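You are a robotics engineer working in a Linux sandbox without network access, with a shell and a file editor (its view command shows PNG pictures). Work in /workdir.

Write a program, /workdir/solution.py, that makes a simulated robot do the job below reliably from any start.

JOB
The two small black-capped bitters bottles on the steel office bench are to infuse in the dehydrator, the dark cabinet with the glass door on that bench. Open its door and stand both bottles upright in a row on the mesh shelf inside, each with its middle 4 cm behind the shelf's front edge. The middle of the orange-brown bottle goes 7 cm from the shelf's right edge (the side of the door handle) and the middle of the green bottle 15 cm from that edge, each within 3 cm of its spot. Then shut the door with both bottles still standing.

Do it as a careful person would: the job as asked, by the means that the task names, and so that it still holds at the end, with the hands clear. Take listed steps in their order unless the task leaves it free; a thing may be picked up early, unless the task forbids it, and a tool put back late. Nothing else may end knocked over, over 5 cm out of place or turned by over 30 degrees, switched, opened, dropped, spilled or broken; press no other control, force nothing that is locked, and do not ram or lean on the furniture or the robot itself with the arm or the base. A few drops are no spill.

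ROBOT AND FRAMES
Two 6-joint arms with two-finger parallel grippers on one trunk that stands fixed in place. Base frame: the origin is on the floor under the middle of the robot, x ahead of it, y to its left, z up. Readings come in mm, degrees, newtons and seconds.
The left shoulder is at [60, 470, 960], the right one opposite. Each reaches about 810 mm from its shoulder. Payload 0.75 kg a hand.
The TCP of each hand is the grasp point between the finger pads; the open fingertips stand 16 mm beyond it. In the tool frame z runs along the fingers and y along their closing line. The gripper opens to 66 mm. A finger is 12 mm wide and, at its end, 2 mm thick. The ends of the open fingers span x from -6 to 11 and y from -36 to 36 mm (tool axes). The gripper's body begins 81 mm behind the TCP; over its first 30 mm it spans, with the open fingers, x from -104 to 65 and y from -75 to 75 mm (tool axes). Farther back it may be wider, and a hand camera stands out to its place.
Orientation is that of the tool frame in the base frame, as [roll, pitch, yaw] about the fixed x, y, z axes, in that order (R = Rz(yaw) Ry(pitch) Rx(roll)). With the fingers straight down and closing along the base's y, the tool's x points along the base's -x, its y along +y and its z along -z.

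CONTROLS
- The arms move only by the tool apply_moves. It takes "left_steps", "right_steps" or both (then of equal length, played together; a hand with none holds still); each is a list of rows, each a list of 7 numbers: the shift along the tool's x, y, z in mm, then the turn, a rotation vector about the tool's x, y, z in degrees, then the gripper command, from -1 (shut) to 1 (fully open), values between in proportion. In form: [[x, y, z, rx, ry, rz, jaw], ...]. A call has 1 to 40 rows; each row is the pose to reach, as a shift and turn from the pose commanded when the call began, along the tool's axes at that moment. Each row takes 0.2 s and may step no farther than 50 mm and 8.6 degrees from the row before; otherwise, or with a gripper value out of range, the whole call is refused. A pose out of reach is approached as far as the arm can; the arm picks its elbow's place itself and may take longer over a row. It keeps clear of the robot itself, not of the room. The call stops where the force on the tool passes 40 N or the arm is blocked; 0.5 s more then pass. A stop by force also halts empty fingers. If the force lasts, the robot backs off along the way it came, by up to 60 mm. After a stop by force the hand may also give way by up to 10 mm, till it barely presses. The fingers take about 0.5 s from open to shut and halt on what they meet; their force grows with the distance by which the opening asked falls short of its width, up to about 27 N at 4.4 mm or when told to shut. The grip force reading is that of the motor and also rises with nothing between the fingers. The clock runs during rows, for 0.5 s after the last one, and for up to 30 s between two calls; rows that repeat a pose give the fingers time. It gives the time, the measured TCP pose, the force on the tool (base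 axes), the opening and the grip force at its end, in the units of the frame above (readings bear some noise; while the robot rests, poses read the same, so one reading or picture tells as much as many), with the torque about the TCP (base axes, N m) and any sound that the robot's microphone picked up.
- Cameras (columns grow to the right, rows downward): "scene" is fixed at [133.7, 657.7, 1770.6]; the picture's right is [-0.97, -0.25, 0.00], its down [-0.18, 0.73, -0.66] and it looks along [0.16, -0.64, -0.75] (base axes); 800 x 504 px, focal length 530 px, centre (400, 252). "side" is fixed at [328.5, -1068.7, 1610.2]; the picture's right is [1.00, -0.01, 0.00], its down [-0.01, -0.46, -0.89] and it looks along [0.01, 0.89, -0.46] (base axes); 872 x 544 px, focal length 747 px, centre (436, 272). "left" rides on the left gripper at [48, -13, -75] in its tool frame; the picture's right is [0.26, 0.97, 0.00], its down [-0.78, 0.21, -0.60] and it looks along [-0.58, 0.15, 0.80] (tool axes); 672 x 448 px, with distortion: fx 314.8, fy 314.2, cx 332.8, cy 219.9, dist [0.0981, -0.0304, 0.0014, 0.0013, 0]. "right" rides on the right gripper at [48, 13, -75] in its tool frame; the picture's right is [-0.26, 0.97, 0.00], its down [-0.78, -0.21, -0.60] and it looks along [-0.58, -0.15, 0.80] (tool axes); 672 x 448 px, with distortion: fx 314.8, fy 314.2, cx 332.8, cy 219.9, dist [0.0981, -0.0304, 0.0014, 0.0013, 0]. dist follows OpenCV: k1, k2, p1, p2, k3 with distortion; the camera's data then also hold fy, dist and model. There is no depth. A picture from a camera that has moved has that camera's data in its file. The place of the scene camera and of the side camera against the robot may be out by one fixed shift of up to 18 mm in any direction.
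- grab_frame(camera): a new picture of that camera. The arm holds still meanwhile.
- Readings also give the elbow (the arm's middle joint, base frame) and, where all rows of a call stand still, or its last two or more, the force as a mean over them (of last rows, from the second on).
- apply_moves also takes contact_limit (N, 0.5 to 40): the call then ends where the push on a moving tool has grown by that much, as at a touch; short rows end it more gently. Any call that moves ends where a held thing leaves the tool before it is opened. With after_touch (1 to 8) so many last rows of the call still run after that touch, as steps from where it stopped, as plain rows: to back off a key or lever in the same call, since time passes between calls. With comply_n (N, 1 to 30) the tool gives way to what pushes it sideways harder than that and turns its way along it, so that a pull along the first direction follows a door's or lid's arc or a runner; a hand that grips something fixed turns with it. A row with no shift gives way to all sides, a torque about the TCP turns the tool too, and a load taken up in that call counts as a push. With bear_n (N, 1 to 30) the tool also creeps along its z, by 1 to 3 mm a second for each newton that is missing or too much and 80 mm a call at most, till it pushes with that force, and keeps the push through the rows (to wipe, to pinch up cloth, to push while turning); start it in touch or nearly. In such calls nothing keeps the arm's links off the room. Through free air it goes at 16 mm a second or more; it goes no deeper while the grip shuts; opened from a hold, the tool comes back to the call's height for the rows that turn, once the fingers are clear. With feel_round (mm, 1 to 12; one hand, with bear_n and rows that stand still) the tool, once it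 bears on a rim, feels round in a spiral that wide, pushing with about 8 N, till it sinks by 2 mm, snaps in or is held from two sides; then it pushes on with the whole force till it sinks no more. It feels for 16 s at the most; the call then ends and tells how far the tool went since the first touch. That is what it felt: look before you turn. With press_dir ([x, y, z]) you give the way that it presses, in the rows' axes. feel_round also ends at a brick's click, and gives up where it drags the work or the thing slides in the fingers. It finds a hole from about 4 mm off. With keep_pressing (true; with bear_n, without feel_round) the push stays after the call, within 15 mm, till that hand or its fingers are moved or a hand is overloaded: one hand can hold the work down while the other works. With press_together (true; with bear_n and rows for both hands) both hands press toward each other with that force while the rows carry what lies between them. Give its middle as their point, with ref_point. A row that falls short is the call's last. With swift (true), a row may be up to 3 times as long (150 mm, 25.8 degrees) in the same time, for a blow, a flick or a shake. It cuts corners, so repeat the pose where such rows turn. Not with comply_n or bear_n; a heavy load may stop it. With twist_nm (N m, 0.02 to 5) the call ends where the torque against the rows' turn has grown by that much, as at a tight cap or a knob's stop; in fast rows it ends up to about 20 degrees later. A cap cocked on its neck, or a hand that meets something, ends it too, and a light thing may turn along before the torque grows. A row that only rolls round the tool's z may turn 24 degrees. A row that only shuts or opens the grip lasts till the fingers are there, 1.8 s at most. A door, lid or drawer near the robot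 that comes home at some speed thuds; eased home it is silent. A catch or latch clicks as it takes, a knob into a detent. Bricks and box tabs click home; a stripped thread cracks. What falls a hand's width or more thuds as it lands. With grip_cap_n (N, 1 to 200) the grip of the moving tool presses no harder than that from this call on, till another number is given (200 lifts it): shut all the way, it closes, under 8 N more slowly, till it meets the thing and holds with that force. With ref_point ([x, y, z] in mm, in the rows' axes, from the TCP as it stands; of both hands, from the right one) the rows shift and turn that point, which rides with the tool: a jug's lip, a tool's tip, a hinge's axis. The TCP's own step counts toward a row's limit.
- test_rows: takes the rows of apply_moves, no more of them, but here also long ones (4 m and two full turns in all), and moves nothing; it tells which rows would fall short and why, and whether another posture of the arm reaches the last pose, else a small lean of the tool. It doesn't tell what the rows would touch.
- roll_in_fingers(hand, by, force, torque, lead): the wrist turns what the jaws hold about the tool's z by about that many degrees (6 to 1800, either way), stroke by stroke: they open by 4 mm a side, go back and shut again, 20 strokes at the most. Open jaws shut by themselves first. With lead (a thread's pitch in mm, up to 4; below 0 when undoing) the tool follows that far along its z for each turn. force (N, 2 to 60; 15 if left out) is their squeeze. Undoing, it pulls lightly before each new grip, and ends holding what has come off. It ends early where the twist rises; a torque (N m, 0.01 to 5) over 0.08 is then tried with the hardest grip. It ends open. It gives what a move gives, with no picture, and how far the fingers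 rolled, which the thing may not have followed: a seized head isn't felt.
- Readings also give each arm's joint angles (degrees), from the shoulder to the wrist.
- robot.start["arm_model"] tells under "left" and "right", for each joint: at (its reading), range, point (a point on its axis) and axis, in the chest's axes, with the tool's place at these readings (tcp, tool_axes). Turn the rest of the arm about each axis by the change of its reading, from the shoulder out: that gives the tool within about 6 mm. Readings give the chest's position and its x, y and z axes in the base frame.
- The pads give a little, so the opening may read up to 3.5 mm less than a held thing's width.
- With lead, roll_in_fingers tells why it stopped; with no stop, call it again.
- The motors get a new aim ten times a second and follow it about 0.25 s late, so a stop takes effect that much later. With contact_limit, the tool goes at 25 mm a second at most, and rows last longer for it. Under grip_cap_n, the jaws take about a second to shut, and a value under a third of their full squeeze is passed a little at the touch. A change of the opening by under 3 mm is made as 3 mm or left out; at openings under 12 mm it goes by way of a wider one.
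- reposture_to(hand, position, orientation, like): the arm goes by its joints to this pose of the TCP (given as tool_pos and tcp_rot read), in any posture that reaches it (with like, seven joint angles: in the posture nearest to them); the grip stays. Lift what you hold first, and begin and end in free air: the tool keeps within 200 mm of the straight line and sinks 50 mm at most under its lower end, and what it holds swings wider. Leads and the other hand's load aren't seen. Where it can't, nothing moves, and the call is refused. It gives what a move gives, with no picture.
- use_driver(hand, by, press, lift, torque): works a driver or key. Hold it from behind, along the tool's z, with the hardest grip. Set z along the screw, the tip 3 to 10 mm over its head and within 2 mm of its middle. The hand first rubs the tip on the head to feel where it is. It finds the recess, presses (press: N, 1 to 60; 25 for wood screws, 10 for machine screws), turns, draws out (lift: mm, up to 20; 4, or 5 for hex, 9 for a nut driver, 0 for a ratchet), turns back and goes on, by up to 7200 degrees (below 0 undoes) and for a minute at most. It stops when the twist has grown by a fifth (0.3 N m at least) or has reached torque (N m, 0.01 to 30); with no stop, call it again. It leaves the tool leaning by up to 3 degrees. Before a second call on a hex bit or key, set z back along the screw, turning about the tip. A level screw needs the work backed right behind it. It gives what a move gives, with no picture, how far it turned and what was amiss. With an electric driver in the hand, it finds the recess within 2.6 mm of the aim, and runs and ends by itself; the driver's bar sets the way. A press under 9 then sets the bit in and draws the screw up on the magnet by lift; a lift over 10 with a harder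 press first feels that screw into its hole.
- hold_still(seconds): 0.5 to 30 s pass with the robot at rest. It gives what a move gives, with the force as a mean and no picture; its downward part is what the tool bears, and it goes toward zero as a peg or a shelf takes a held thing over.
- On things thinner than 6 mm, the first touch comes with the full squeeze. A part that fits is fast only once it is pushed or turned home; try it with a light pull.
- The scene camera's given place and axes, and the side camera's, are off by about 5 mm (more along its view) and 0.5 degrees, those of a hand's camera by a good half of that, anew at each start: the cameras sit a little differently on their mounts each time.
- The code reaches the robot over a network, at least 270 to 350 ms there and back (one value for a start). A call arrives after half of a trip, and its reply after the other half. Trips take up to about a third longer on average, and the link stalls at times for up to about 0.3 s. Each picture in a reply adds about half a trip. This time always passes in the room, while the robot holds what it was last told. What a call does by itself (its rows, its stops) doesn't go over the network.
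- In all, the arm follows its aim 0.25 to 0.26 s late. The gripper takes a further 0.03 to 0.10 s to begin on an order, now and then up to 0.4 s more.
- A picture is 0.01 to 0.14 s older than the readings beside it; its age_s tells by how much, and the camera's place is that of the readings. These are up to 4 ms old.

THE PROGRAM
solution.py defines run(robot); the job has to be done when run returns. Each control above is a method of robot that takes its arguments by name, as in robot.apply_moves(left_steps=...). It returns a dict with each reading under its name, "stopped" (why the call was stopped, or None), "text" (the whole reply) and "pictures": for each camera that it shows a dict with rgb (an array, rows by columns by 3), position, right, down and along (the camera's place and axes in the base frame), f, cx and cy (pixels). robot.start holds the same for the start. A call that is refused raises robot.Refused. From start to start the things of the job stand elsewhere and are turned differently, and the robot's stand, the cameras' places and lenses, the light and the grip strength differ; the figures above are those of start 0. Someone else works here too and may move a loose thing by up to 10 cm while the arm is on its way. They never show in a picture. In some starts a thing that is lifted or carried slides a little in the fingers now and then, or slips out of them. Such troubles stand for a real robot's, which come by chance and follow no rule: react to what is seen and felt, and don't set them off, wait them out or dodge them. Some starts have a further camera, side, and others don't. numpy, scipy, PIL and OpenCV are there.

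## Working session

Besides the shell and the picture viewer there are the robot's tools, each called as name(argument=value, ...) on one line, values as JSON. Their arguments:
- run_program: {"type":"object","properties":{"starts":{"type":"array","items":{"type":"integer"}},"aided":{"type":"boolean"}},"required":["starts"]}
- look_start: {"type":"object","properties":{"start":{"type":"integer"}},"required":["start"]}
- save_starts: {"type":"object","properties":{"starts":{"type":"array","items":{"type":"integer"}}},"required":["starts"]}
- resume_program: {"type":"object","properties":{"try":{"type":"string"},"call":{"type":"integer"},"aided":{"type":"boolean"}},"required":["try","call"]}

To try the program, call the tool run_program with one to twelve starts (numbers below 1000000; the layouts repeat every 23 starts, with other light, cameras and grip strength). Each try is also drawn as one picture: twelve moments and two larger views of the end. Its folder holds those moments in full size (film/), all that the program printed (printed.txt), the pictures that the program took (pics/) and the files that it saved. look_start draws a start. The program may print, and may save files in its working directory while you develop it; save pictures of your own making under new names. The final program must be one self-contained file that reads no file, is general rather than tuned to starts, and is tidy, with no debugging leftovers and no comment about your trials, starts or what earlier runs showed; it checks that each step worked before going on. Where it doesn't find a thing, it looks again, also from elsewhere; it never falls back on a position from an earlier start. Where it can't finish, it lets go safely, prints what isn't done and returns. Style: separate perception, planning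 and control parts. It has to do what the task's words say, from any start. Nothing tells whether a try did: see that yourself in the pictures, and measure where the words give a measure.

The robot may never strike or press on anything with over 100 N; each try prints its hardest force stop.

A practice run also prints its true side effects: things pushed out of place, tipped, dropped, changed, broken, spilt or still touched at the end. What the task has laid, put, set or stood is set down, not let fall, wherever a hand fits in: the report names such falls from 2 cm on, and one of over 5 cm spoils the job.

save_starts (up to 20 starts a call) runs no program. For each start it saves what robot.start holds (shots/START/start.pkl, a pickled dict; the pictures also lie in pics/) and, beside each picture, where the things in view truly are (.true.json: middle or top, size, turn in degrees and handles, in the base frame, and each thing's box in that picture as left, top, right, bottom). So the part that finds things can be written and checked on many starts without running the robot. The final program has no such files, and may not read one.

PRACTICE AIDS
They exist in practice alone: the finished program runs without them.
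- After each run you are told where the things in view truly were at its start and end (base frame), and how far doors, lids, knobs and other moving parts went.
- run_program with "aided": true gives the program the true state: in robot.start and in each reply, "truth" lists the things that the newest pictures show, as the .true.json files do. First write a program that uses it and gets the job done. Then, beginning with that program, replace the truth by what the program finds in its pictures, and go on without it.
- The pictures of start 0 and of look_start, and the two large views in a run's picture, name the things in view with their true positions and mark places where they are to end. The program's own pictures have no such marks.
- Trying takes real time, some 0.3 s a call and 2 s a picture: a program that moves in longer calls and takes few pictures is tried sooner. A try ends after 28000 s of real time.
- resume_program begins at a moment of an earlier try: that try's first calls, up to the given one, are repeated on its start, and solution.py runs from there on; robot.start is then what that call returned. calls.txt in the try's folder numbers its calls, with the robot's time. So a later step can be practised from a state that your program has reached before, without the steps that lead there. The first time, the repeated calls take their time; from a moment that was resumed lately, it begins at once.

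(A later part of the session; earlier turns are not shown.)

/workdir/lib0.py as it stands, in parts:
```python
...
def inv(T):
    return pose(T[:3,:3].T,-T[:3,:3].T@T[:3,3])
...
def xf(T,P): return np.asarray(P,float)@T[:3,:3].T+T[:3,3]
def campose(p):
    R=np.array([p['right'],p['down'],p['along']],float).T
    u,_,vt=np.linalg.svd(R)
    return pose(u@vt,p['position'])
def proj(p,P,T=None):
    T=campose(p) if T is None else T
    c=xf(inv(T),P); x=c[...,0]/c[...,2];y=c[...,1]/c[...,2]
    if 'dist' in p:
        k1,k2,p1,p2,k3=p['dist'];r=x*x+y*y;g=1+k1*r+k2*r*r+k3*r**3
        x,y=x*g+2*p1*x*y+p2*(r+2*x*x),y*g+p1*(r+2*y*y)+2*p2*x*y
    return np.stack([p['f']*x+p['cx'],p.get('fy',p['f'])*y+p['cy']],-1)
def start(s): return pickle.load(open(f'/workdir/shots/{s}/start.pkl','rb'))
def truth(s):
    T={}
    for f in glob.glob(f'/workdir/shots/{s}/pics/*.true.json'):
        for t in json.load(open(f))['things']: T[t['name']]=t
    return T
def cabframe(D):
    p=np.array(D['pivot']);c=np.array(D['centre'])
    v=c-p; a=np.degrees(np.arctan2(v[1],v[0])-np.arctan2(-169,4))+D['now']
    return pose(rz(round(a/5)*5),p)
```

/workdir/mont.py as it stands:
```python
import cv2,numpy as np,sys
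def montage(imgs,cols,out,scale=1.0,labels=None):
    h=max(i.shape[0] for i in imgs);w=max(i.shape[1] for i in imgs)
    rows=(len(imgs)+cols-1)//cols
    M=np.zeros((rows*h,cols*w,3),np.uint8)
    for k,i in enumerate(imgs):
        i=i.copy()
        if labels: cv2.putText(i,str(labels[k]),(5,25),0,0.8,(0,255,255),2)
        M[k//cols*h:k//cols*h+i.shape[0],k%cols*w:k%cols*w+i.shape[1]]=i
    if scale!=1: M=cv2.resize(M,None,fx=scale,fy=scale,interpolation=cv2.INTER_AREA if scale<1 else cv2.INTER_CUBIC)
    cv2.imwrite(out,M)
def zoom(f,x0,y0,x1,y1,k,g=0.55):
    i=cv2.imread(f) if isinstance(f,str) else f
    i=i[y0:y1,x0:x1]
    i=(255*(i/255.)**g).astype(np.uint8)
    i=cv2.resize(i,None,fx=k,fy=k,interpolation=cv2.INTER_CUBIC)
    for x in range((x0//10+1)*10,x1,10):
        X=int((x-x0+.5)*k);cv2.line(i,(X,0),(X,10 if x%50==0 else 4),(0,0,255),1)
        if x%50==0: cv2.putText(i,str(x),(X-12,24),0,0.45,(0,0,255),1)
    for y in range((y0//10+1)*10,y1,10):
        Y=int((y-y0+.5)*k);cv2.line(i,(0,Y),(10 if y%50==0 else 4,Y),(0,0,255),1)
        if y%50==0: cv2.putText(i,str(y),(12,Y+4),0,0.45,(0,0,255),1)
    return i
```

View /workdir/start0/pics/000_scene.png

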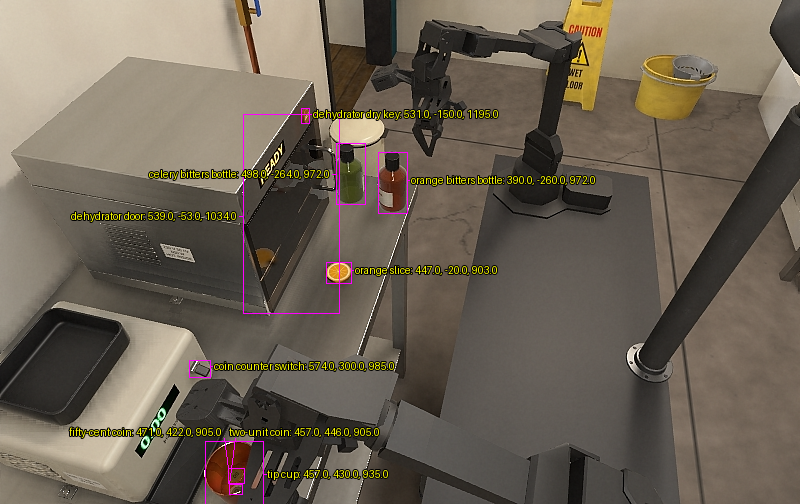

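```bash
cd /workdir; cat solution.py; cat ba3.py; cat cal2.py; cat shots/0/pics/000_scene.true.json | head -c 5000; ls runs/*
```

```text
import numpy as np, pickle
from scipy.spatial.transform import Rotation as Rot
np.set_printoptions(precision=1,suppress=True,linewidth=200)
def pose(R,p):
    T=np.eye(4);T[:3,:3]=R;T[:3,3]=p;return T
def inv(T): return pose(T[:3,:3].T,-T[:3,:3].T@T[:3,3])
def rot(ax,a): return Rot.from_euler(ax,a,degrees=True).as_matrix()
def xf(T,P): return np.asarray(P,float)@T[:3,:3].T+T[:3,3]
def trot(yaw,pitch,up=False):
    R=rot('z',yaw)@rot('y',90+pitch)
    return R@rot('z',180) if up else R
def rv(R): return Rot.from_matrix(R).as_rotvec(degrees=True)
def cabframe(D):
    p=np.array(D['pivot']);c=np.array(D['centre'])
    v=c-p; a=np.degrees(np.arctan2(v[1],v[0])-np.arctan2(-169,4))+D['now']
    return pose(rot('z',round(a/5)*5),p)
def things(r):
    t=r.get('truth')
    if isinstance(t,dict): t=t.get('things',t)
    return {x['name']:x for x in (t or [])}
LOG=[]
class Arm:
    def __init__(s,robot,side):
        s.robot=robot;s.side=side;s.r=robot.start;s.cmd=s.meas();s.jaw=1
    def meas(s):
        return pose(Rot.from_euler('xyz',s.r[s.side+'_tcp_rot'],degrees=True).as_matrix(),s.r[s.side+'_tool_pos'])
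    def report(s,tag):
        M=s.meas();r=s.r
        print(tag,'t',r['clock'],'stop',r['stopped'],'pos',M[:3,3],'err',M[:3,3]-s.cmd[:3,3],rv(M[:3,:3]@s.cmd[:3,:3].T),'F',r[s.side+'_force'],'w',r[s.side+'_grip_width'],r[s.side+'_gripper_force'],'q',np.array(r[s.side+'_joint angles']),list(r.get('pictures',{})),[l for l in r['text'].split('\n') if 'sound' in l or 'hear' in l])
        LOG.append((tag,s.cmd.copy(),r))
    def path(s,Ts,jaw=None,step=30,rstep=6,tag='',**kw):
        if jaw is not None: s.jaw=jaw
        P=[];A=s.cmd
        for B in Ts:
            w=rv(A[:3,:3].T@B[:3,:3]);n=int(max(1,np.ceil(np.linalg.norm(B[:3,3]-A[:3,3])/step),np.ceil(np.linalg.norm(w)/rstep)))
            for k in range(1,n+1):
                P.append(pose(A[:3,:3]@Rot.from_rotvec(w*k/n,degrees=True).as_matrix(),A[:3,3]+(B[:3,3]-A[:3,3])*k/n))
            A=B
        for i in range(0,len(P),40):
            rows=[]
            for T in P[i:i+40]:
                D=inv(s.cmd)@T;rows.append([*map(float,D[:3,3]),*map(float,rv(D[:3,:3])),float(s.jaw)])
            s.r=s.robot.apply_moves(**{s.side+'_steps':rows},**kw)
            s.cmd=T
            s.report(tag)
            if s.r['stopped']:
                print(s.r['text']);s.cmd=s.meas();return False
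        return True
    def grip(s,jaw,n=3,**kw):
        s.jaw=jaw
        s.r=s.robot.apply_moves(**{s.side+'_steps':[[0,0,0,0,0,0,jaw]]*n},**kw);s.report('grip')
    def repost(s,T,like=None):
        kw={} if like is None else dict(like=like)
        s.r=s.robot.reposture_to(hand=s.side,position=T[:3,3].tolist(),orientation=Rot.from_matrix(T[:3,:3]).as_euler('xyz',degrees=True).tolist(),**kw)
        s.cmd=T;s.report('repost')
    def grab(s,cam=None,tag=''):
        r=s.robot.grab_frame(camera=cam or s.side);LOG.append(('grab '+tag,s.cmd.copy(),r));return r
def dump(): pickle.dump(LOG,open('log.pkl','wb'))
def run(robot):
  try:
    T=things(robot.start);C=cabframe(T['dehydrator door'])
    a=Arm(robot,'right')
    def P(x,y,z,yaw,pitch,up=False): return C@pose(trot(yaw,pitch,up),[x,y,z])
    for v in [(-220,-300,270,15,45),(-280,-200,270,5,40),(-250,-120,260,-10,45),(-200,-230,300,10,60),(-150,-330,260,25,45),(-150,-200,230,0,30),(-130,-306,230,5,35)]:
        a.path([P(*v)],tag='look');a.grab(tag='closed')
    a.path([P(-90,-306,200,5,35)],jaw=0.2,tag='pre');a.grab(tag='closed')
    a.path([P(-24,-306,160,5,35)],step=15,tag='at');a.grab(tag='closed')
    a.grip(-1);a.grab(tag='closed')
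    for t0 in range(0,90,15):
        Ts=[]
        for th in np.linspace(t0,t0+15,6)[1:]:
            h=rot('z',-th)@[-34,-306,160];yaw=5-th*0.15
            Ts.append(P(*(h+rot('z',yaw)@[10,0,0]),yaw,35+th*0.1))
        ok=a.path(Ts,tag='open%d'%(t0+15))
        r=a.grab(tag='door');print(things(r).get('dehydrator door'))
        if not ok: break
    a.grab('scene');a.grab('side')
    a.grip(-0.2);
    a.path([a.cmd@pose(np.eye(3),[0,0,-70])],step=15,tag='back');a.grab(tag='open')
    a.path([P(-380,-150,260,10,40)],jaw=1,tag='look2');a.grab(tag='open')
    for v in [(-250,-170,260,5,50),(-160,-120,200,-10,45),(-150,-260,250,25,50),(-100,-166,220,0,60),(-70,-166,170,0,50),(-60,-230,170,10,55),(-120,-166,200,0,30),(-150,-200,200,5,10),(-150,-200,200,5,-10),(-100,-200,235,5,-10),(-50,-200,235,5,-10),(0,-200,220,5,-10),(40,-200,210,5,-10)]:
        a.path([P(*v)],tag='look');a.grab(tag='open')
    r=a.grab('scene');a.grab('side');print(things(r).get('dehydrator door'))
    a.path([P(-120,-200,210,5,-10)],tag='out')
    a.repost(P(-200,-200,260,5,40));a.grab(tag='open')
  finally: dump()
from ba2 import *
K=pickle.load(open('ba2.pkl','rb'));KT={(a,b):T for a,b,T in K}
D=[d for r in ['003_start0','004_start3','004_start12'] for d in load(r) if (d['run'],d['i']) in KT and d['cam']=='right']
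for d in D: prep(d);d['T']=KT[d['run'],d['i']];d['T0']=inv(d['C'])@campose(d['p'])
p=dict(P0);keys=list(p);nP=len(keys)
for R in (5,4,3,3,2,2,2):
    M=[match(d,d['T'],model(p,d['door']>1),R) for d in D]
    def res(x):
        pp=dict(zip(keys,x[:nP]));mm=[model(pp,o)[1] for o in (0,1)];r=[]
        for i,(d,(q,nn,ok)) in enumerate(zip(D,M)):
            T=delta(d['T'],x[nP+6*i:][:6])
            r+=[((proj(d['p'],mm[d['door']>1][ok],T)-q[ok])*nn[ok]).sum(1),(T[:3,3]-d['T0'][:3,3])/15]
        return np.concatenate(r+[(x[:nP]-list(P0.values()))/20,[(pp['fanx']-332)/2,pp['dx']*2]])
    x=np.r_[list(p.values()),np.zeros(6*len(D))]
    for it in range(4):
        r=res(x);J=np.zeros((len(r),len(x)))
        for k in range(nP): e=np.zeros(len(x));e[k]=.01;J[:,k]=(res(x+e)-r)/.01
        off=np.cumsum([0]+[m[2].sum()+3 for m in M])
        for k in range(6):
            e=np.zeros(len(x));e[nP+k::6]=.01;dr=(res(x+e)-r)/.01
            for i in range(len(D)): J[off[i]:off[i+1],nP+6*i+k]=dr[off[i]:off[i+1]]
        w=1/(1+(r/(R/4))**2);x-=np.linalg.solve(J.T@(J*w[:,None])+1e-6*np.eye(len(x)),J.T@(w*r))
    p=dict(zip(keys,x[:nP]))
    for i,d in enumerate(D): d['T']=delta(d['T'],x[nP+6*i:][:6])
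print({k:round(float(v),1) for k,v in p.items()})
S={}
for i,(d,(q,nn,ok)) in enumerate(zip(D,M)):
    m=model(p,d['door']>1);r=((proj(d['p'],m[1],d['T'])-q)*nn).sum(1);vis=geom(d,d['T'],m)[3]
    for n,a,o,v in zip(m[0],r,ok,vis):
        if v:S.setdefault(n,[]).append(a if o else 9)
    print(d['run'],d['i'],np.r_[d['T'][:3,3]-d['T0'][:3,3],Rot.from_matrix(d['T'][:3,:3]@d['T0'][:3,:3].T).as_rotvec(degrees=True)].round(1))
print({str(k):(len(v),round(float(np.mean(np.abs(v)<1)),2),round(float(np.median(np.abs(v))),2)) for k,v in S.items()})
pickle.dump((p,[(d['run'],d['i'],d['T']) for d in D]),open('ba3.pkl','wb'))
I=[draw(d,d['T'],model(p,d['door']>1)) for d in D]
montage([I[k] for k in (2,6,11,14,18,21)],3,'v/a.png',1)
from ba2 import *
import sys
p,K=pickle.load(open('ba3.pkl','rb'));KT={(a,b):T for a,b,T in K}
exec(open('cal.py').read().split('def solve')[0].split("KT={(a,b):T for a,b,T in K}")[1])
NP=6+6+4+3
def cam(d,y):
    q=dict(d['p']);q['f']=q['f']*(1+y[12]/100);q['fy']=q['fy']*(1+y[12]/100);q['cx']+=y[13];q['cy']+=y[14];q['dist']=np.array(q['dist'])+[y[15]/100,0,0,0,0]
    T=corrected(d,y[:6],y[6:12],0,0,0);T[:3,3]+=y[16:19]
    return q,T
for name,pr in [('joint+mount',[3]*6+[2.5]*3+[.4]*3+[1e-3]*7),('+f',[3]*6+[2.5]*3+[.4]*3+[2]+[1e-3]*6),('+f c k',[3]*6+[2.5]*3+[.4]*3+[2,3,3,2]+[1e-3]*3),('+shift',[3]*6+[2.5]*3+[.4]*3+[1e-3]*4+[10]*3),('all',[3]*6+[2.5]*3+[.4]*3+[2,3,3,2]+[10]*3)]:
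  print(name)
  for run in runs:
    DD=[d for d in D if d['run']==run and d['T'] is not None]
    M=[match(d,d['T'],d['m_'],2.5) for d in DD]
    def res(y):
        r=[]
        for d,(q,nn,ok) in zip(DD,M):
            c_,T=cam(d,y);r.append(((proj(c_,d['m_'][1][ok],T)-q[ok])*nn[ok]).sum(1))
        return np.concatenate(r+[y/pr*3])
    s=least_squares(res,np.zeros(NP),loss='soft_l1',f_scale=.5,x_scale=pr)
    print(' ',run,'med %.2f'%np.median(np.abs(s.fun)),s.x.round(1))
{"time_s": 0.0, "things": [{"name": "dehydrator door", "centre": [539.0, -53.0, 1034.0], "handles": [[501.0, -190.0, 1035.0]], "moves": "turns", "axis": [0.0, 0.0, -1.0], "pivot": [535.0, 116.0, 900.0], "now": 0.0, "shut_open": [0.0, 105.0], "box": [243, 114, 339, 313]}, {"name": "orange bitters bottle", "centre": [390.0, -260.0, 972.0], "size": [68.0, 68.0, 145.0], "yaw": 90.0, "tilt": 0, "foot_top_z": [900.0, 1045.0], "box": [378, 152, 407, 213]}, {"name": "celery bitters bottle", "centre": [498.0, -264.0, 972.0], "size": [68.0, 68.0, 145.0], "yaw": 11.0, "tilt": 0, "foot_top_z": [900.0, 1045.0], "box": [336, 143, 365, 204]}, {"name": "dehydrator dry key", "centre": [531.0, -150.0, 1195.0], "handles": [[528.0, -150.0, 1195.0]], "moves": "slides", "axis": [1.0, 0.0, 0.0], "now": -0.0, "shut_open": [0.0, 4.0], "box": [301, 108, 309, 123]}, {"name": "tip cup", "centre": [457.0, 430.0, 935.0], "size": [80.0, 80.0, 70.0], "yaw": 170.0, "tilt": 0, "foot_top_z": [900.0, 970.0], "box": [205, 441, 263, 504]}, {"name": "two-unit coin", "centre": [457.0, 446.0, 905.0], "size": [26.0, 26.0, 2.0], "yaw": -137.0, "tilt": 0, "foot_top_z": [904.0, 906.0], "box": [229, 484, 242, 494]}, {"name": "fifty-cent coin", "centre": [471.0, 422.0, 905.0], "size": [24.0, 24.0, 2.0], "yaw": 63.0, "tilt": 0, "foot_top_z": [904.0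, 906.0], "box": [228, 468, 244, 483]}, {"name": "orange slice", "centre": [450.0, 600.0, 903.0], "size": [54.0, 54.0, 7.0], "yaw": 90.0, "tilt": 0, "foot_top_z": [900.0, 907.0]}, {"name": "orange slice", "centre": [447.0, -20.0, 903.0], "size": [54.0, 54.0, 7.0], "yaw": -114.0, "tilt": 0, "foot_top_z": [900.0, 907.0], "box": [326, 262, 351, 283]}, {"name": "coin counter switch", "centre": [574.0, 300.0, 985.0], "handles": [[567.0, 300.0, 982.0]], "moves": "turns", "axis": [0.0, 1.0, 0.0], "pivot": [587.0, 300.0, 990.0], "now": -0.0, "shut_open": [0.0, 44.0], "box": [189, 360, 210, 377]}]}runs/003_start0:
calls.txt
film
film.png
log.pkl
pics
printed.txt
solution.py

runs/004_start12:
calls.txt
film
film.png
log.pkl
pics
printed.txt
solution.py

runs/004_start3:
calls.txt
film
film.png
log.pkl
pics
printed.txt
solution.py
```

```bash
cd /workdir; python -c "
from lib0 import *
from mont import *
ims=[start(s)['pictures']['scene']['rgb'][...,::-1] for s in range(24)]
montage(ims[:12],3,'v/a.png',0.75,list(range(12)))
montage(ims[12:],3,'v/b.png',0.75,list(range(12,24)))
"
```

```text
(no output)
```

View /workdir/v/a.png

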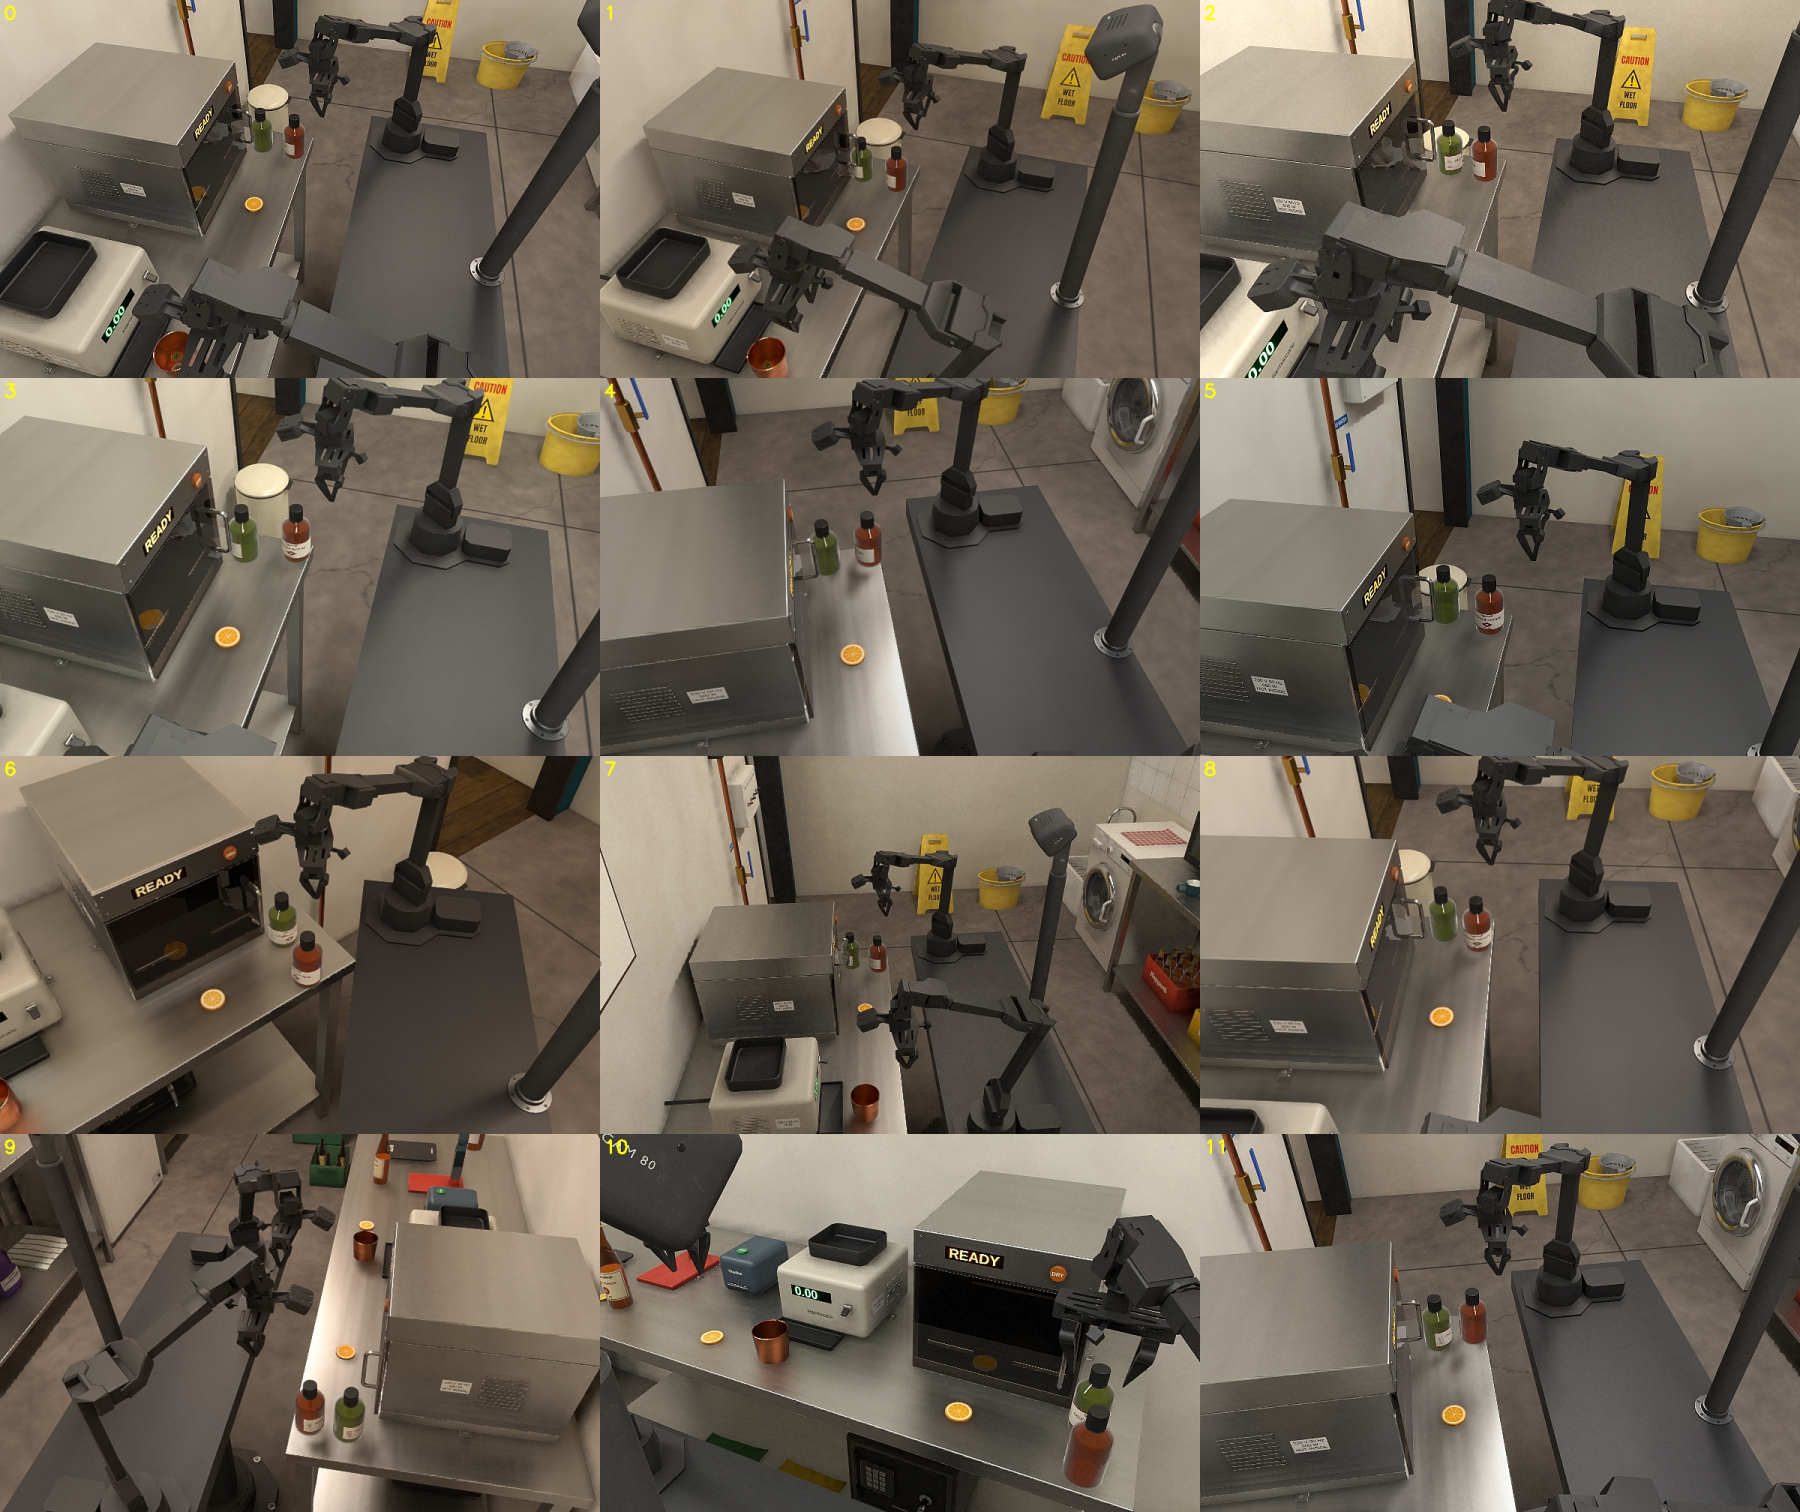

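View /workdir/v/b.png

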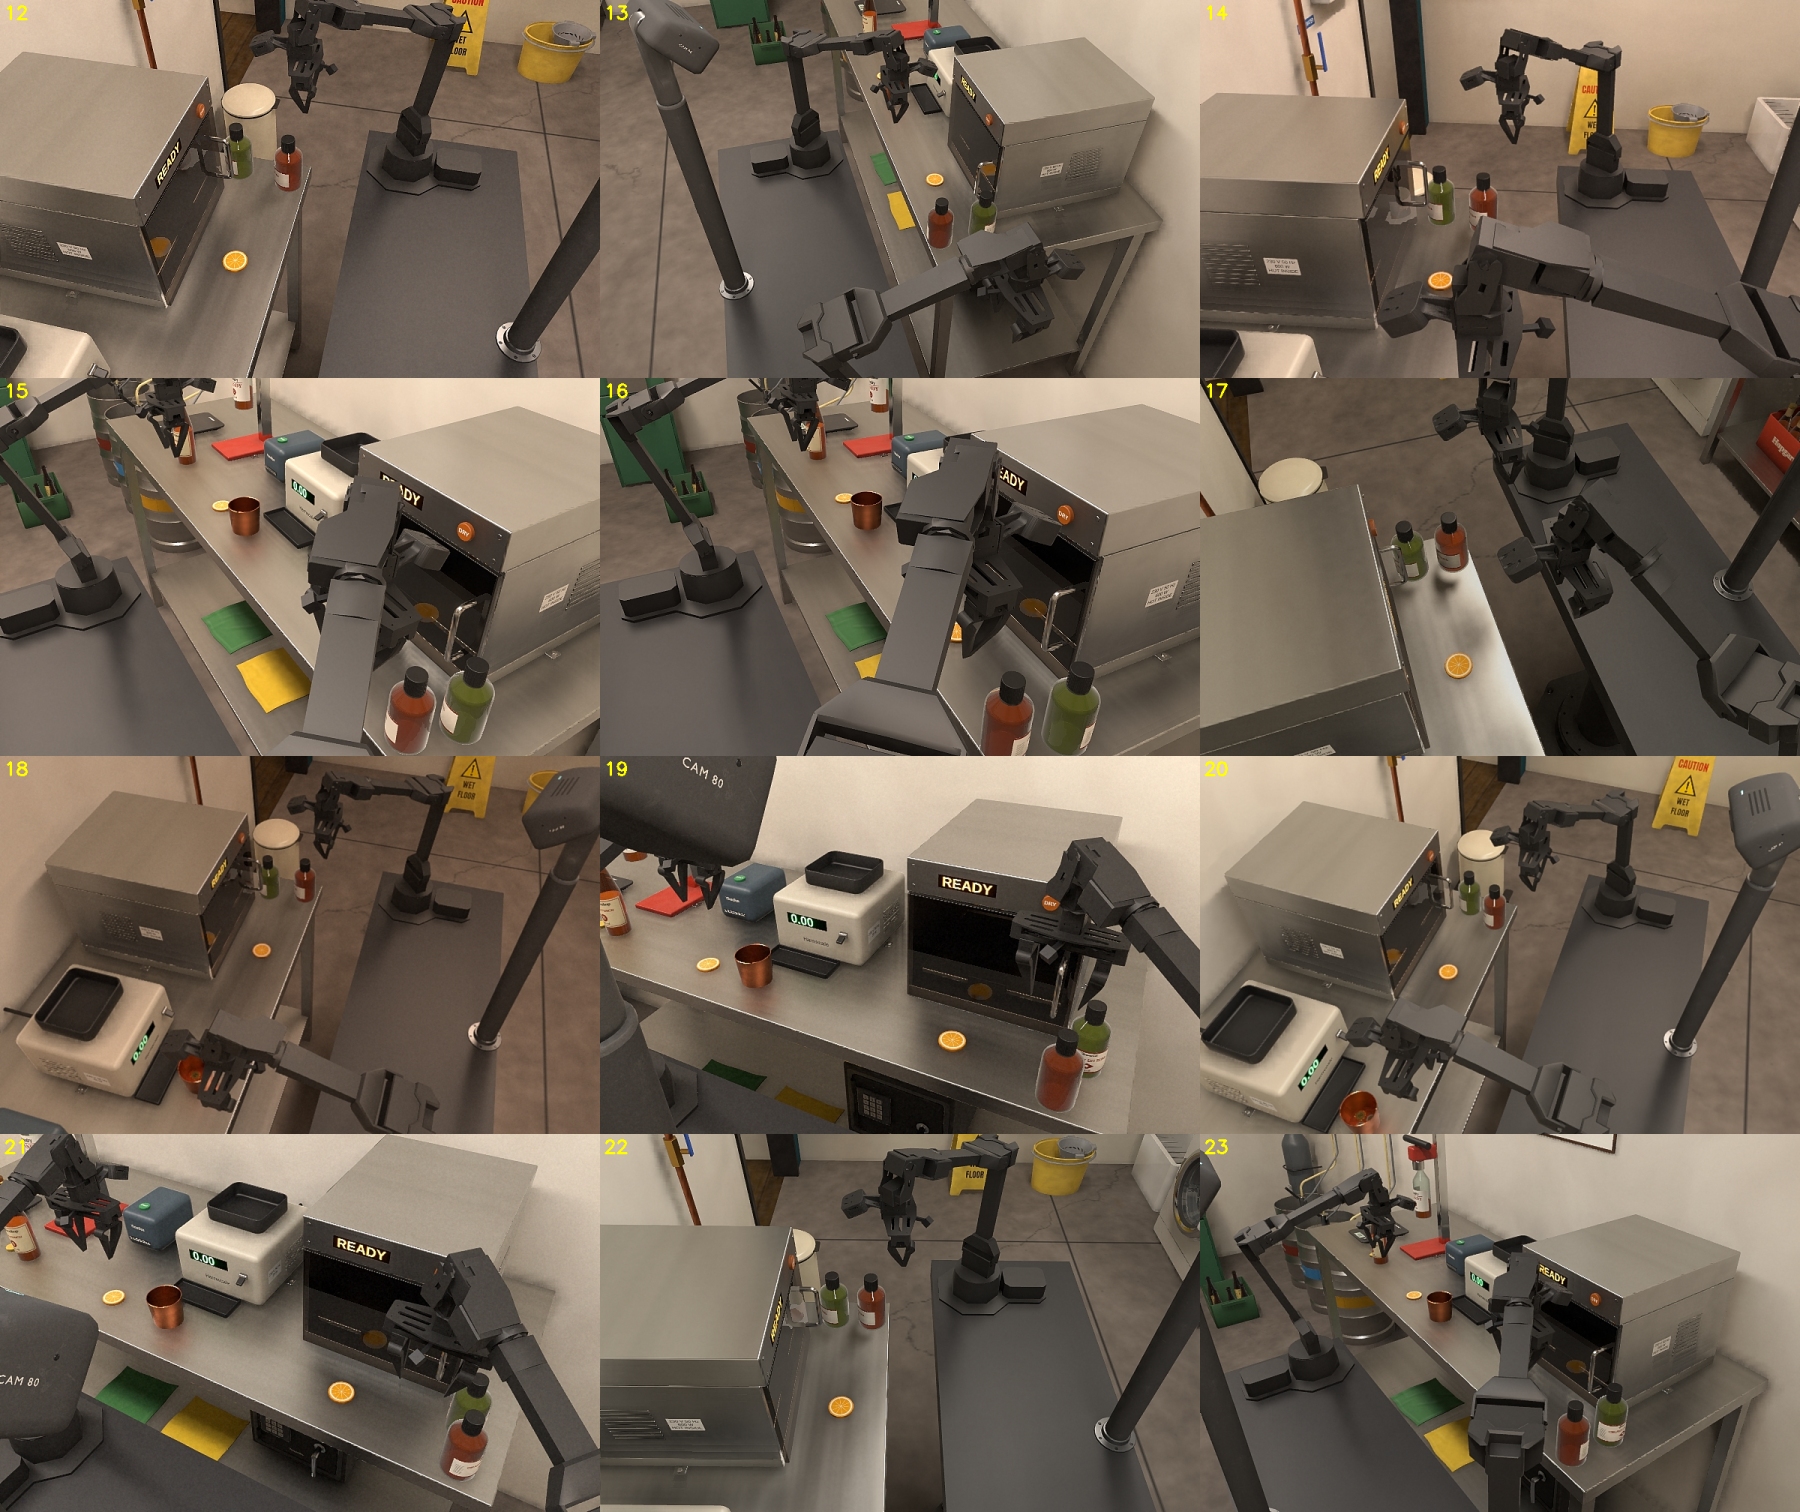

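```bash
cd /workdir; sed -n 1,25p cal.py; cat > col.py <<'E'
from lib0 import *
np.set_printoptions(precision=2,suppress=True,linewidth=200)
S={}
for s in range(40):
    st=start(s);T=truth(s);C=cabframe(T['dehydrator door'])
    for cam,p in st['pictures'].items():
        rgb=p['rgb'].astype(float);L=np.log(rgb+6)
        m=rgb.mean(2);ok=(m>50)&(m<230)
        wb=np.median((L-L.mean(2,keepdims=True))[ok],0)
        for n in ('orange bitters bottle','celery bitters bottle'):
            if n not in T: continue
            c=np.array(T[n]['centre']);c[2]=985
            cc=xf(inv(campose(p)),c)
            if cc[2]<50: continue
            u=proj(p,c).astype(int)
            if not(15<u[0]<rgb.shape[1]-15 and 15<u[1]<rgb.shape[0]-15): continue
            w=L[u[1]-14:u[1]+15,u[0]-14:u[0]+15].reshape(-1,3)-wb
            a=w[:,0]-w[:,1];b=w[:,1]-w[:,2]
            k=np.argsort(-(a if n[0]=='o' else b-a))[:200]
            S.setdefault((n[0],cam),[]).append([np.median(a[k]),np.median(b[k]),np.exp(np.median(w[k].mean(1)))-6,wb[0]-wb[1],wb[1]-wb[2],np.median(m)])
for k,v in S.items():
    v=np.array(v);print(k,len(v));print(np.percentile(v,[0,10,50,90,100],axis=0).T)
E
python col.py
```

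```text
from ba2 import *
p,K=pickle.load(open('ba3.pkl','rb'));KT={(a,b):T for a,b,T in K}
runs=['003_start0','004_start3','004_start12']
D=[d for r in runs for d in load(r) if d['cam']=='right' and (d['door']<1 or d['door']>55) and d['r']['right_grip_width']>35 and abs(d['r']['right_force'][1])<24]
def chain(q):
    a0,a1,a3,a4,a5,a6=q[0],q[1],q[3],q[4],q[5],q[6]
    S=np.array([60,-470.,960]);R0=rz(a0);R=R0@Ry(a1);E=S+R@L1
    R=R@Ry(a3);W=E+R[:,2]*L2;R4=R@rz(a4);R6=R4@Ry(a5)@rz(a6)
    ax=np.array([[0,0,1],R0[:,1],R0[:,1],R[:,2],R4[:,1],R6[:,2]]);o=np.array([S,S,E,W,W,W])
    ms=[(0.8,S+.75*(E-S),2),(0.8,E+.6*(W-E),3),(0.9,W+R6@[-10,0,90],6)]
    tq=np.zeros(6)
    for m,c,n in ms: tq[:n]+=(ax[:n]*np.cross(c-o[:n],[0,0,-9.81*m])).sum(1)/1000
    return ax,o,tq
def corrected(d,off,mount,comp,back,fr):
    ax,o,tq=d['ch'];dq=off+comp*tq+back*np.tanh(tq/0.1)+fr*d['lag']
    A=np.eye(4)
    for a,c,e in zip(ax,o,dq):
        R=Rot.from_rotvec(a*e,degrees=True).as_matrix();A=A@pose(R,c-R@c)
    return inv(d['C'])@A@campose(d['p'])@pose(Rot.from_rotvec(mount[3:],degrees=True).as_matrix(),mount[:3])
for d in D:
    prep(d);d['ch']=chain(d['r']['right_joint angles']);d['m_']=model(p,d['door']>1);d['T']=KT.get((d['run'],d['i']));d['lag']=np.zeros(6)
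def solve(DD,x0,usec,useb):
    for d in DD:
        q,nn,ok=match(d,d['T'],d['m_'],2.5)
        f=lambda x:((proj(d['p'],d['m_'][1][ok],delta(d['T'],x))-q[ok])*nn[ok]).sum(1)
('o', 'scene') 40
[[  0.38   0.59   0.65   0.69   0.71]
 [  0.14   0.38   0.46   0.57   0.65]
 [ 33.18  40.04  48.12  56.78  70.18]
 [  0.04   0.06   0.09   0.13   0.19]
 [  0.08   0.1    0.13   0.15   0.19]
 [ 76.67  78.6   90.17  97.87 107.  ]]
('c', 'scene') 40
[[ -0.13  -0.13  -0.12  -0.11  -0.1 ]
 [  0.47   0.62   0.71   0.8    0.86]
 [ 37.91  48.64  57.01  65.79  73.87]
 [  0.04   0.06   0.09   0.13   0.19]
 [  0.08   0.1    0.13   0.15   0.19]
 [ 76.67  78.6   90.17  97.87 107.  ]]
('o', 'right') 38
[[  0.02   0.44   0.65   0.72   0.75]
 [ -0.03   0.19   0.47   0.6    0.74]
 [ 34.35  49.45  58.75  67.3   71.98]
 [  0.04   0.07   0.1    0.13   0.16]
 [  0.08   0.11   0.13   0.16   0.18]
 [ 58.67  70.57  84.17  95.1  105.  ]]
('c', 'right') 38
[[ -0.14  -0.13  -0.13  -0.12  -0.11]
 [  0.61   0.67   0.72   0.77   0.81]
 [ 49.73  57.21  64.65  73.23  76.88]
 [  0.04   0.07   0.1    0.13   0.16]
 [  0.08   0.11   0.13   0.16   0.18]
 [ 58.67  70.57  84.17  95.1  105.  ]]
('o', 'side') 40
[[  0.16   0.69   0.73   0.75   0.77]
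 [  0.08   0.61   0.69   0.82   0.87]
 [ 18.82  35.3   42.59  49.19  66.83]
 [  0.01   0.05   0.08   0.11   0.15]
 [  0.07   0.09   0.12   0.14   0.16]
 [ 52.67  75.9   87.33 101.57 131.  ]]
('c', 'side') 40
[[ -0.14  -0.13  -0.12  -0.1   -0.09]
 [  0.5    0.71   0.85   0.9    0.94]
 [ 23.11  44.06  52.93  61.05  75.  ]
 [  0.01   0.05   0.08   0.11   0.15]
 [  0.07   0.09   0.12   0.14   0.16]
 [ 52.67  75.9   87.33 101.57 131.  ]]
('c', 'left') 1
[[  0.05   0.05   0.05   0.05   0.05]
 [  0.06   0.06   0.06   0.06   0.06]
 [118.59 118.59 118.59 118.59 118.59]
 [  0.1    0.1    0.1    0.1    0.1 ]
 [  0.13   0.13   0.13   0.13   0.13]
 [ 94.33  94.33  94.33  94.33  94.33]]
```

```bash
mkdir -p /workdir/src; cd /workdir; cat > src/0_model.py <<'E'
"""Stand the two bitters bottles on the dehydrator's shelf and shut its door.

The parts, in order: models (geometry, robot, dehydrator, bottle), perception,
planning, control, and the job itself. Lengths are in mm and angles in degrees.

Most of the work is done in the cabinet frame: its origin is the foot of the door's
hinge on the bench top, x points into the cabinet, y to the left and z up.
A "way" is a hand pose in that frame: [x, y, z, yaw, pitch], pitch positive downward.
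"""
from dataclasses import dataclass, field, replace

import cv2
import numpy as np
from scipy.ndimage import map_coordinates
from scipy.spatial.transform import Rotation

# ======================================================================================
# Models: geometry
# ======================================================================================

X, Y, Z = np.eye(3)


def rot(axis, angle):
    """Rotation matrices about the axis 0, 1 or 2, for any array of angles."""
    angle = np.radians(angle)
    i, j = (axis + 1) % 3, (axis + 2) % 3
    R = np.zeros(np.shape(angle) + (3, 3))
    R[..., axis, axis] = 1
    R[..., i, i] = R[..., j, j] = np.cos(angle)
    R[..., j, i] = np.sin(angle)
    R[..., i, j] = -np.sin(angle)
    return R


def pose(R, p):
    T = np.zeros(np.broadcast_shapes(np.shape(R)[:-2], np.shape(p)[:-1]) + (4, 4))
    T[..., :3, :3], T[..., :3, 3], T[..., 3, 3] = R, p, 1
    return T


def inverse(T):
    R = np.swapaxes(T[..., :3, :3], -1, -2)
    return pose(R, -(R @ T[..., :3, 3:])[..., 0])


def transform(T, points):
    """Points (n, 3) under one pose or under each of many."""
    return points @ np.swapaxes(T[..., :3, :3], -1, -2) + T[..., None, :3, 3]


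def nudge(six):
    """The pose that a shift and a rotation vector stand for."""
    return pose(Rotation.from_rotvec(six[3:], degrees=True).as_matrix(), six[:3])


def shift_and_turn(T):
    """The shift and the rotation vector of a pose."""
    turn = Rotation.from_matrix(T[..., :3, :3]).as_rotvec(degrees=True)
    return np.concatenate([T[..., :3, 3], turn], -1)


def length(v):
    return np.sqrt((v * v).sum(-1))


def unit(v):
    return v / np.maximum(length(v), 1e-9)[..., None]


def ramp(value, low, high):
    return np.clip((value - low) / (high - low), 0, 1)


def grid(*axes):
    """All combinations of the given values, one to a row."""
    return np.stack(np.meshgrid(*axes, indexing="ij"), -1).reshape(-1, len(axes)).astype(float)


def way_pose(way):
    way = np.asarray(way, float)
    return pose(rot(2, way[..., 3]) @ rot(1, 90 + way[..., 4]), way[..., :3])


def way_of(T):
    """The way nearest to a hand pose."""
    yaw = np.degrees(np.arctan2(-T[0, 1], T[1, 1]))
    ahead = rot(2, -yaw) @ T[:3, 2]
    return np.array([*T[:3, 3], yaw, np.degrees(np.arctan2(-ahead[2], ahead[0]))])


def moved(way, ahead=0.0, up=0.0, along=0.0):
    """A way shifted level ahead, straight up, and along the fingers."""
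    way = np.array(way, float)
    way[..., :3] += ahead * rot(2, way[..., 3])[..., 0] + up * Z + along * way_pose(way)[..., :3, 2]
    return way


# ======================================================================================
# Models: robot
# ======================================================================================

SIDES = ("right", "left")
SHOULDER = {"right": np.array([60.0, -470, 960]), "left": np.array([60.0, 470, 960])}
UPPER_ARM = np.array([59.55, 0, 300])
FOREARM = 300.0
HAND = 199.75
FULL_OPENING = 66.0
JOINT_LOW = np.array([-170.0, -95, 27, -171, 14, -171])
JOINT_HIGH = np.array([170.0, 66, 158, 171, 122, 171])


def joints_of(reading, side):
    """The six joint angles, with the same sense of turning for both arms."""
    q = np.delete(np.array(reading[f"{side}_joint angles"], float), 2)
    return q if side == "right" else q * [-1, 1, 1, -1, 1, -1]


def tool_of(reading, side):
    R = Rotation.from_euler("xyz", reading[f"{side}_tcp_rot"], degrees=True).as_matrix()
    return pose(R, reading[f"{side}_tool_pos"])


def links(q, side):
    """The poses of upper arm, forearm and tool in the base frame."""
    upper = rot(2, q[..., 0]) @ rot(1, q[..., 1])
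    fore = upper @ rot(1, q[..., 2]) @ rot(2, q[..., 3])
    tool = fore @ rot(1, q[..., 4]) @ rot(2, q[..., 5])
    elbow = SHOULDER[side] + upper @ UPPER_ARM
    tip = elbow + FOREARM * fore[..., 2] + HAND * tool[..., 2]
    return pose(upper, SHOULDER[side]), pose(fore, elbow), pose(tool, tip)


def forward(q, side):
    return links(q, side)[2]


def solve_joints(T, side):
    """Joint angles for tool poses, elbow up; out of reach, the arm is taken as stretched."""
    wrist = T[..., :3, 3] - HAND * T[..., :3, 2] - SHOULDER[side]
    upper, kink = length(UPPER_ARM), np.arctan2(UPPER_ARM[0], UPPER_ARM[2])
    bend = np.arccos(np.clip((length(wrist) ** 2 - upper ** 2 - FOREARM ** 2) / (2 * upper * FOREARM), -1, 1))
    lean = np.arctan2(length(wrist[..., :2]), wrist[..., 2])
    lean = lean - np.arctan2(FOREARM * np.sin(bend), upper + FOREARM * np.cos(bend))
    arm = np.degrees([np.arctan2(wrist[..., 1], wrist[..., 0]), lean - kink, bend + kink])
    M = np.swapaxes(rot(2, arm[0]) @ rot(1, arm[1] + arm[2]), -1, -2) @ T[..., :3, :3]
    hand = np.degrees([np.arctan2(M[..., 1, 2], M[..., 0, 2]), np.arccos(np.clip(M[..., 2, 2], -1, 1)),
                       np.arctan2(M[..., 2, 1], -M[..., 2, 0])])
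    return np.stack([*arm, *hand], -1)


def finger_balls(opening):
    """Balls (x, y, z, radius) that fill the two fingers, in the tool frame."""
    balls = []
    for z in (14.5, 8, 0, -9, -20, -32, -45):
        part = (16 - z) / 61
        radius = 1.5 + 9.5 * part
        for x in np.linspace(-6 - 14 * part + radius, 11 + 12 * part - radius, 3):
            balls += [[x, s * (opening / 2 + radius), z, radius] for s in (1, -1)]
    balls += [[x, s * (opening / 2 + 17), -66, 16] for x in (-9, 11) for s in (1, -1)]
    return np.array(balls)


def hand_balls(side, opening):
    """Fingers, rail, motor, bracket and camera, in the tool frame."""
    camera_y = 13 if side == "right" else -13
    body = [[x, y, -96, 15] for x in (-10, 10) for y in (-62, -40, -14, 14, 40, 62)]
    body += [[0, 0, z, r] for z, r in ((-125, 34), (-160, 34), (-200, 42))]
    body += [[-84, 0, -116, 25], [-84, 0, -138, 25], [-52, 0, -130, 25]]
    body += [[34, camera_y, -95, 10], [53, camera_y, -84, 15]]
    return np.vstack([finger_balls(opening), body])


UPPER_BALLS = np.array([[0, 0, z, 28] for z in (110, 155, 200, 245)] + [[0, 0, 290, 36]], float)
FORE_BALLS = np.array([[0, 0, z, r] for z, r in ((0, 44), (45, 42), (90, 30), (130, 28), (170, 28),
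                                                 (205, 36), (250, 40))], float)


def arm_balls(q, side, opening):
    """Centres (base frame) and radii of balls that cover an arm."""
    parts = (UPPER_BALLS, FORE_BALLS, hand_balls(side, opening))
    centres = [transform(T, balls[:, :3]) for T, balls in zip(links(q, side), parts)]
    return np.concatenate(centres, -2), np.concatenate([balls[:, 3] for balls in parts])
E
cat > ov.py <<'E'
import sys
exec(open('src/0_model.py').read())
import lib0
from mont import *
import pickle
ims=[]
for s,box in ((15,(180,60,560,500)),(19,(420,80,800,480)),(0,(340,0,660,230)),(21,(480,120,800,500)),(2,(0,200,800,504))):
    st=lib0.start(s);p=st['pictures']['scene'];k=3 if s!=2 else 1.4
    im=(255*(p['rgb'][...,::-1]/255.)**.6).astype(np.uint8);im=cv2.resize(im,None,fx=k,fy=k,interpolation=cv2.INTER_CUBIC)
    for side in SIDES:
        c,r=arm_balls(joints_of(st,side),side,66)
        uv=lib0.proj(p,c);d=lib0.xf(lib0.inv(lib0.campose(p)),c)[:,2]
        for u,rr,dd in zip(uv,r,d):
            if dd>50: cv2.circle(im,tuple(((u+.5)*k).astype(int)),int(rr/dd*p['f']*k),(0,255,255),1,cv2.LINE_AA)
    ims.append(im[int(box[1]*k):int(box[3]*k),int(box[0]*k):int(box[2]*k)])
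montage(ims[:4],2,'v/a.png',.7)
E
python ov.py
```

```text
(no output)
```

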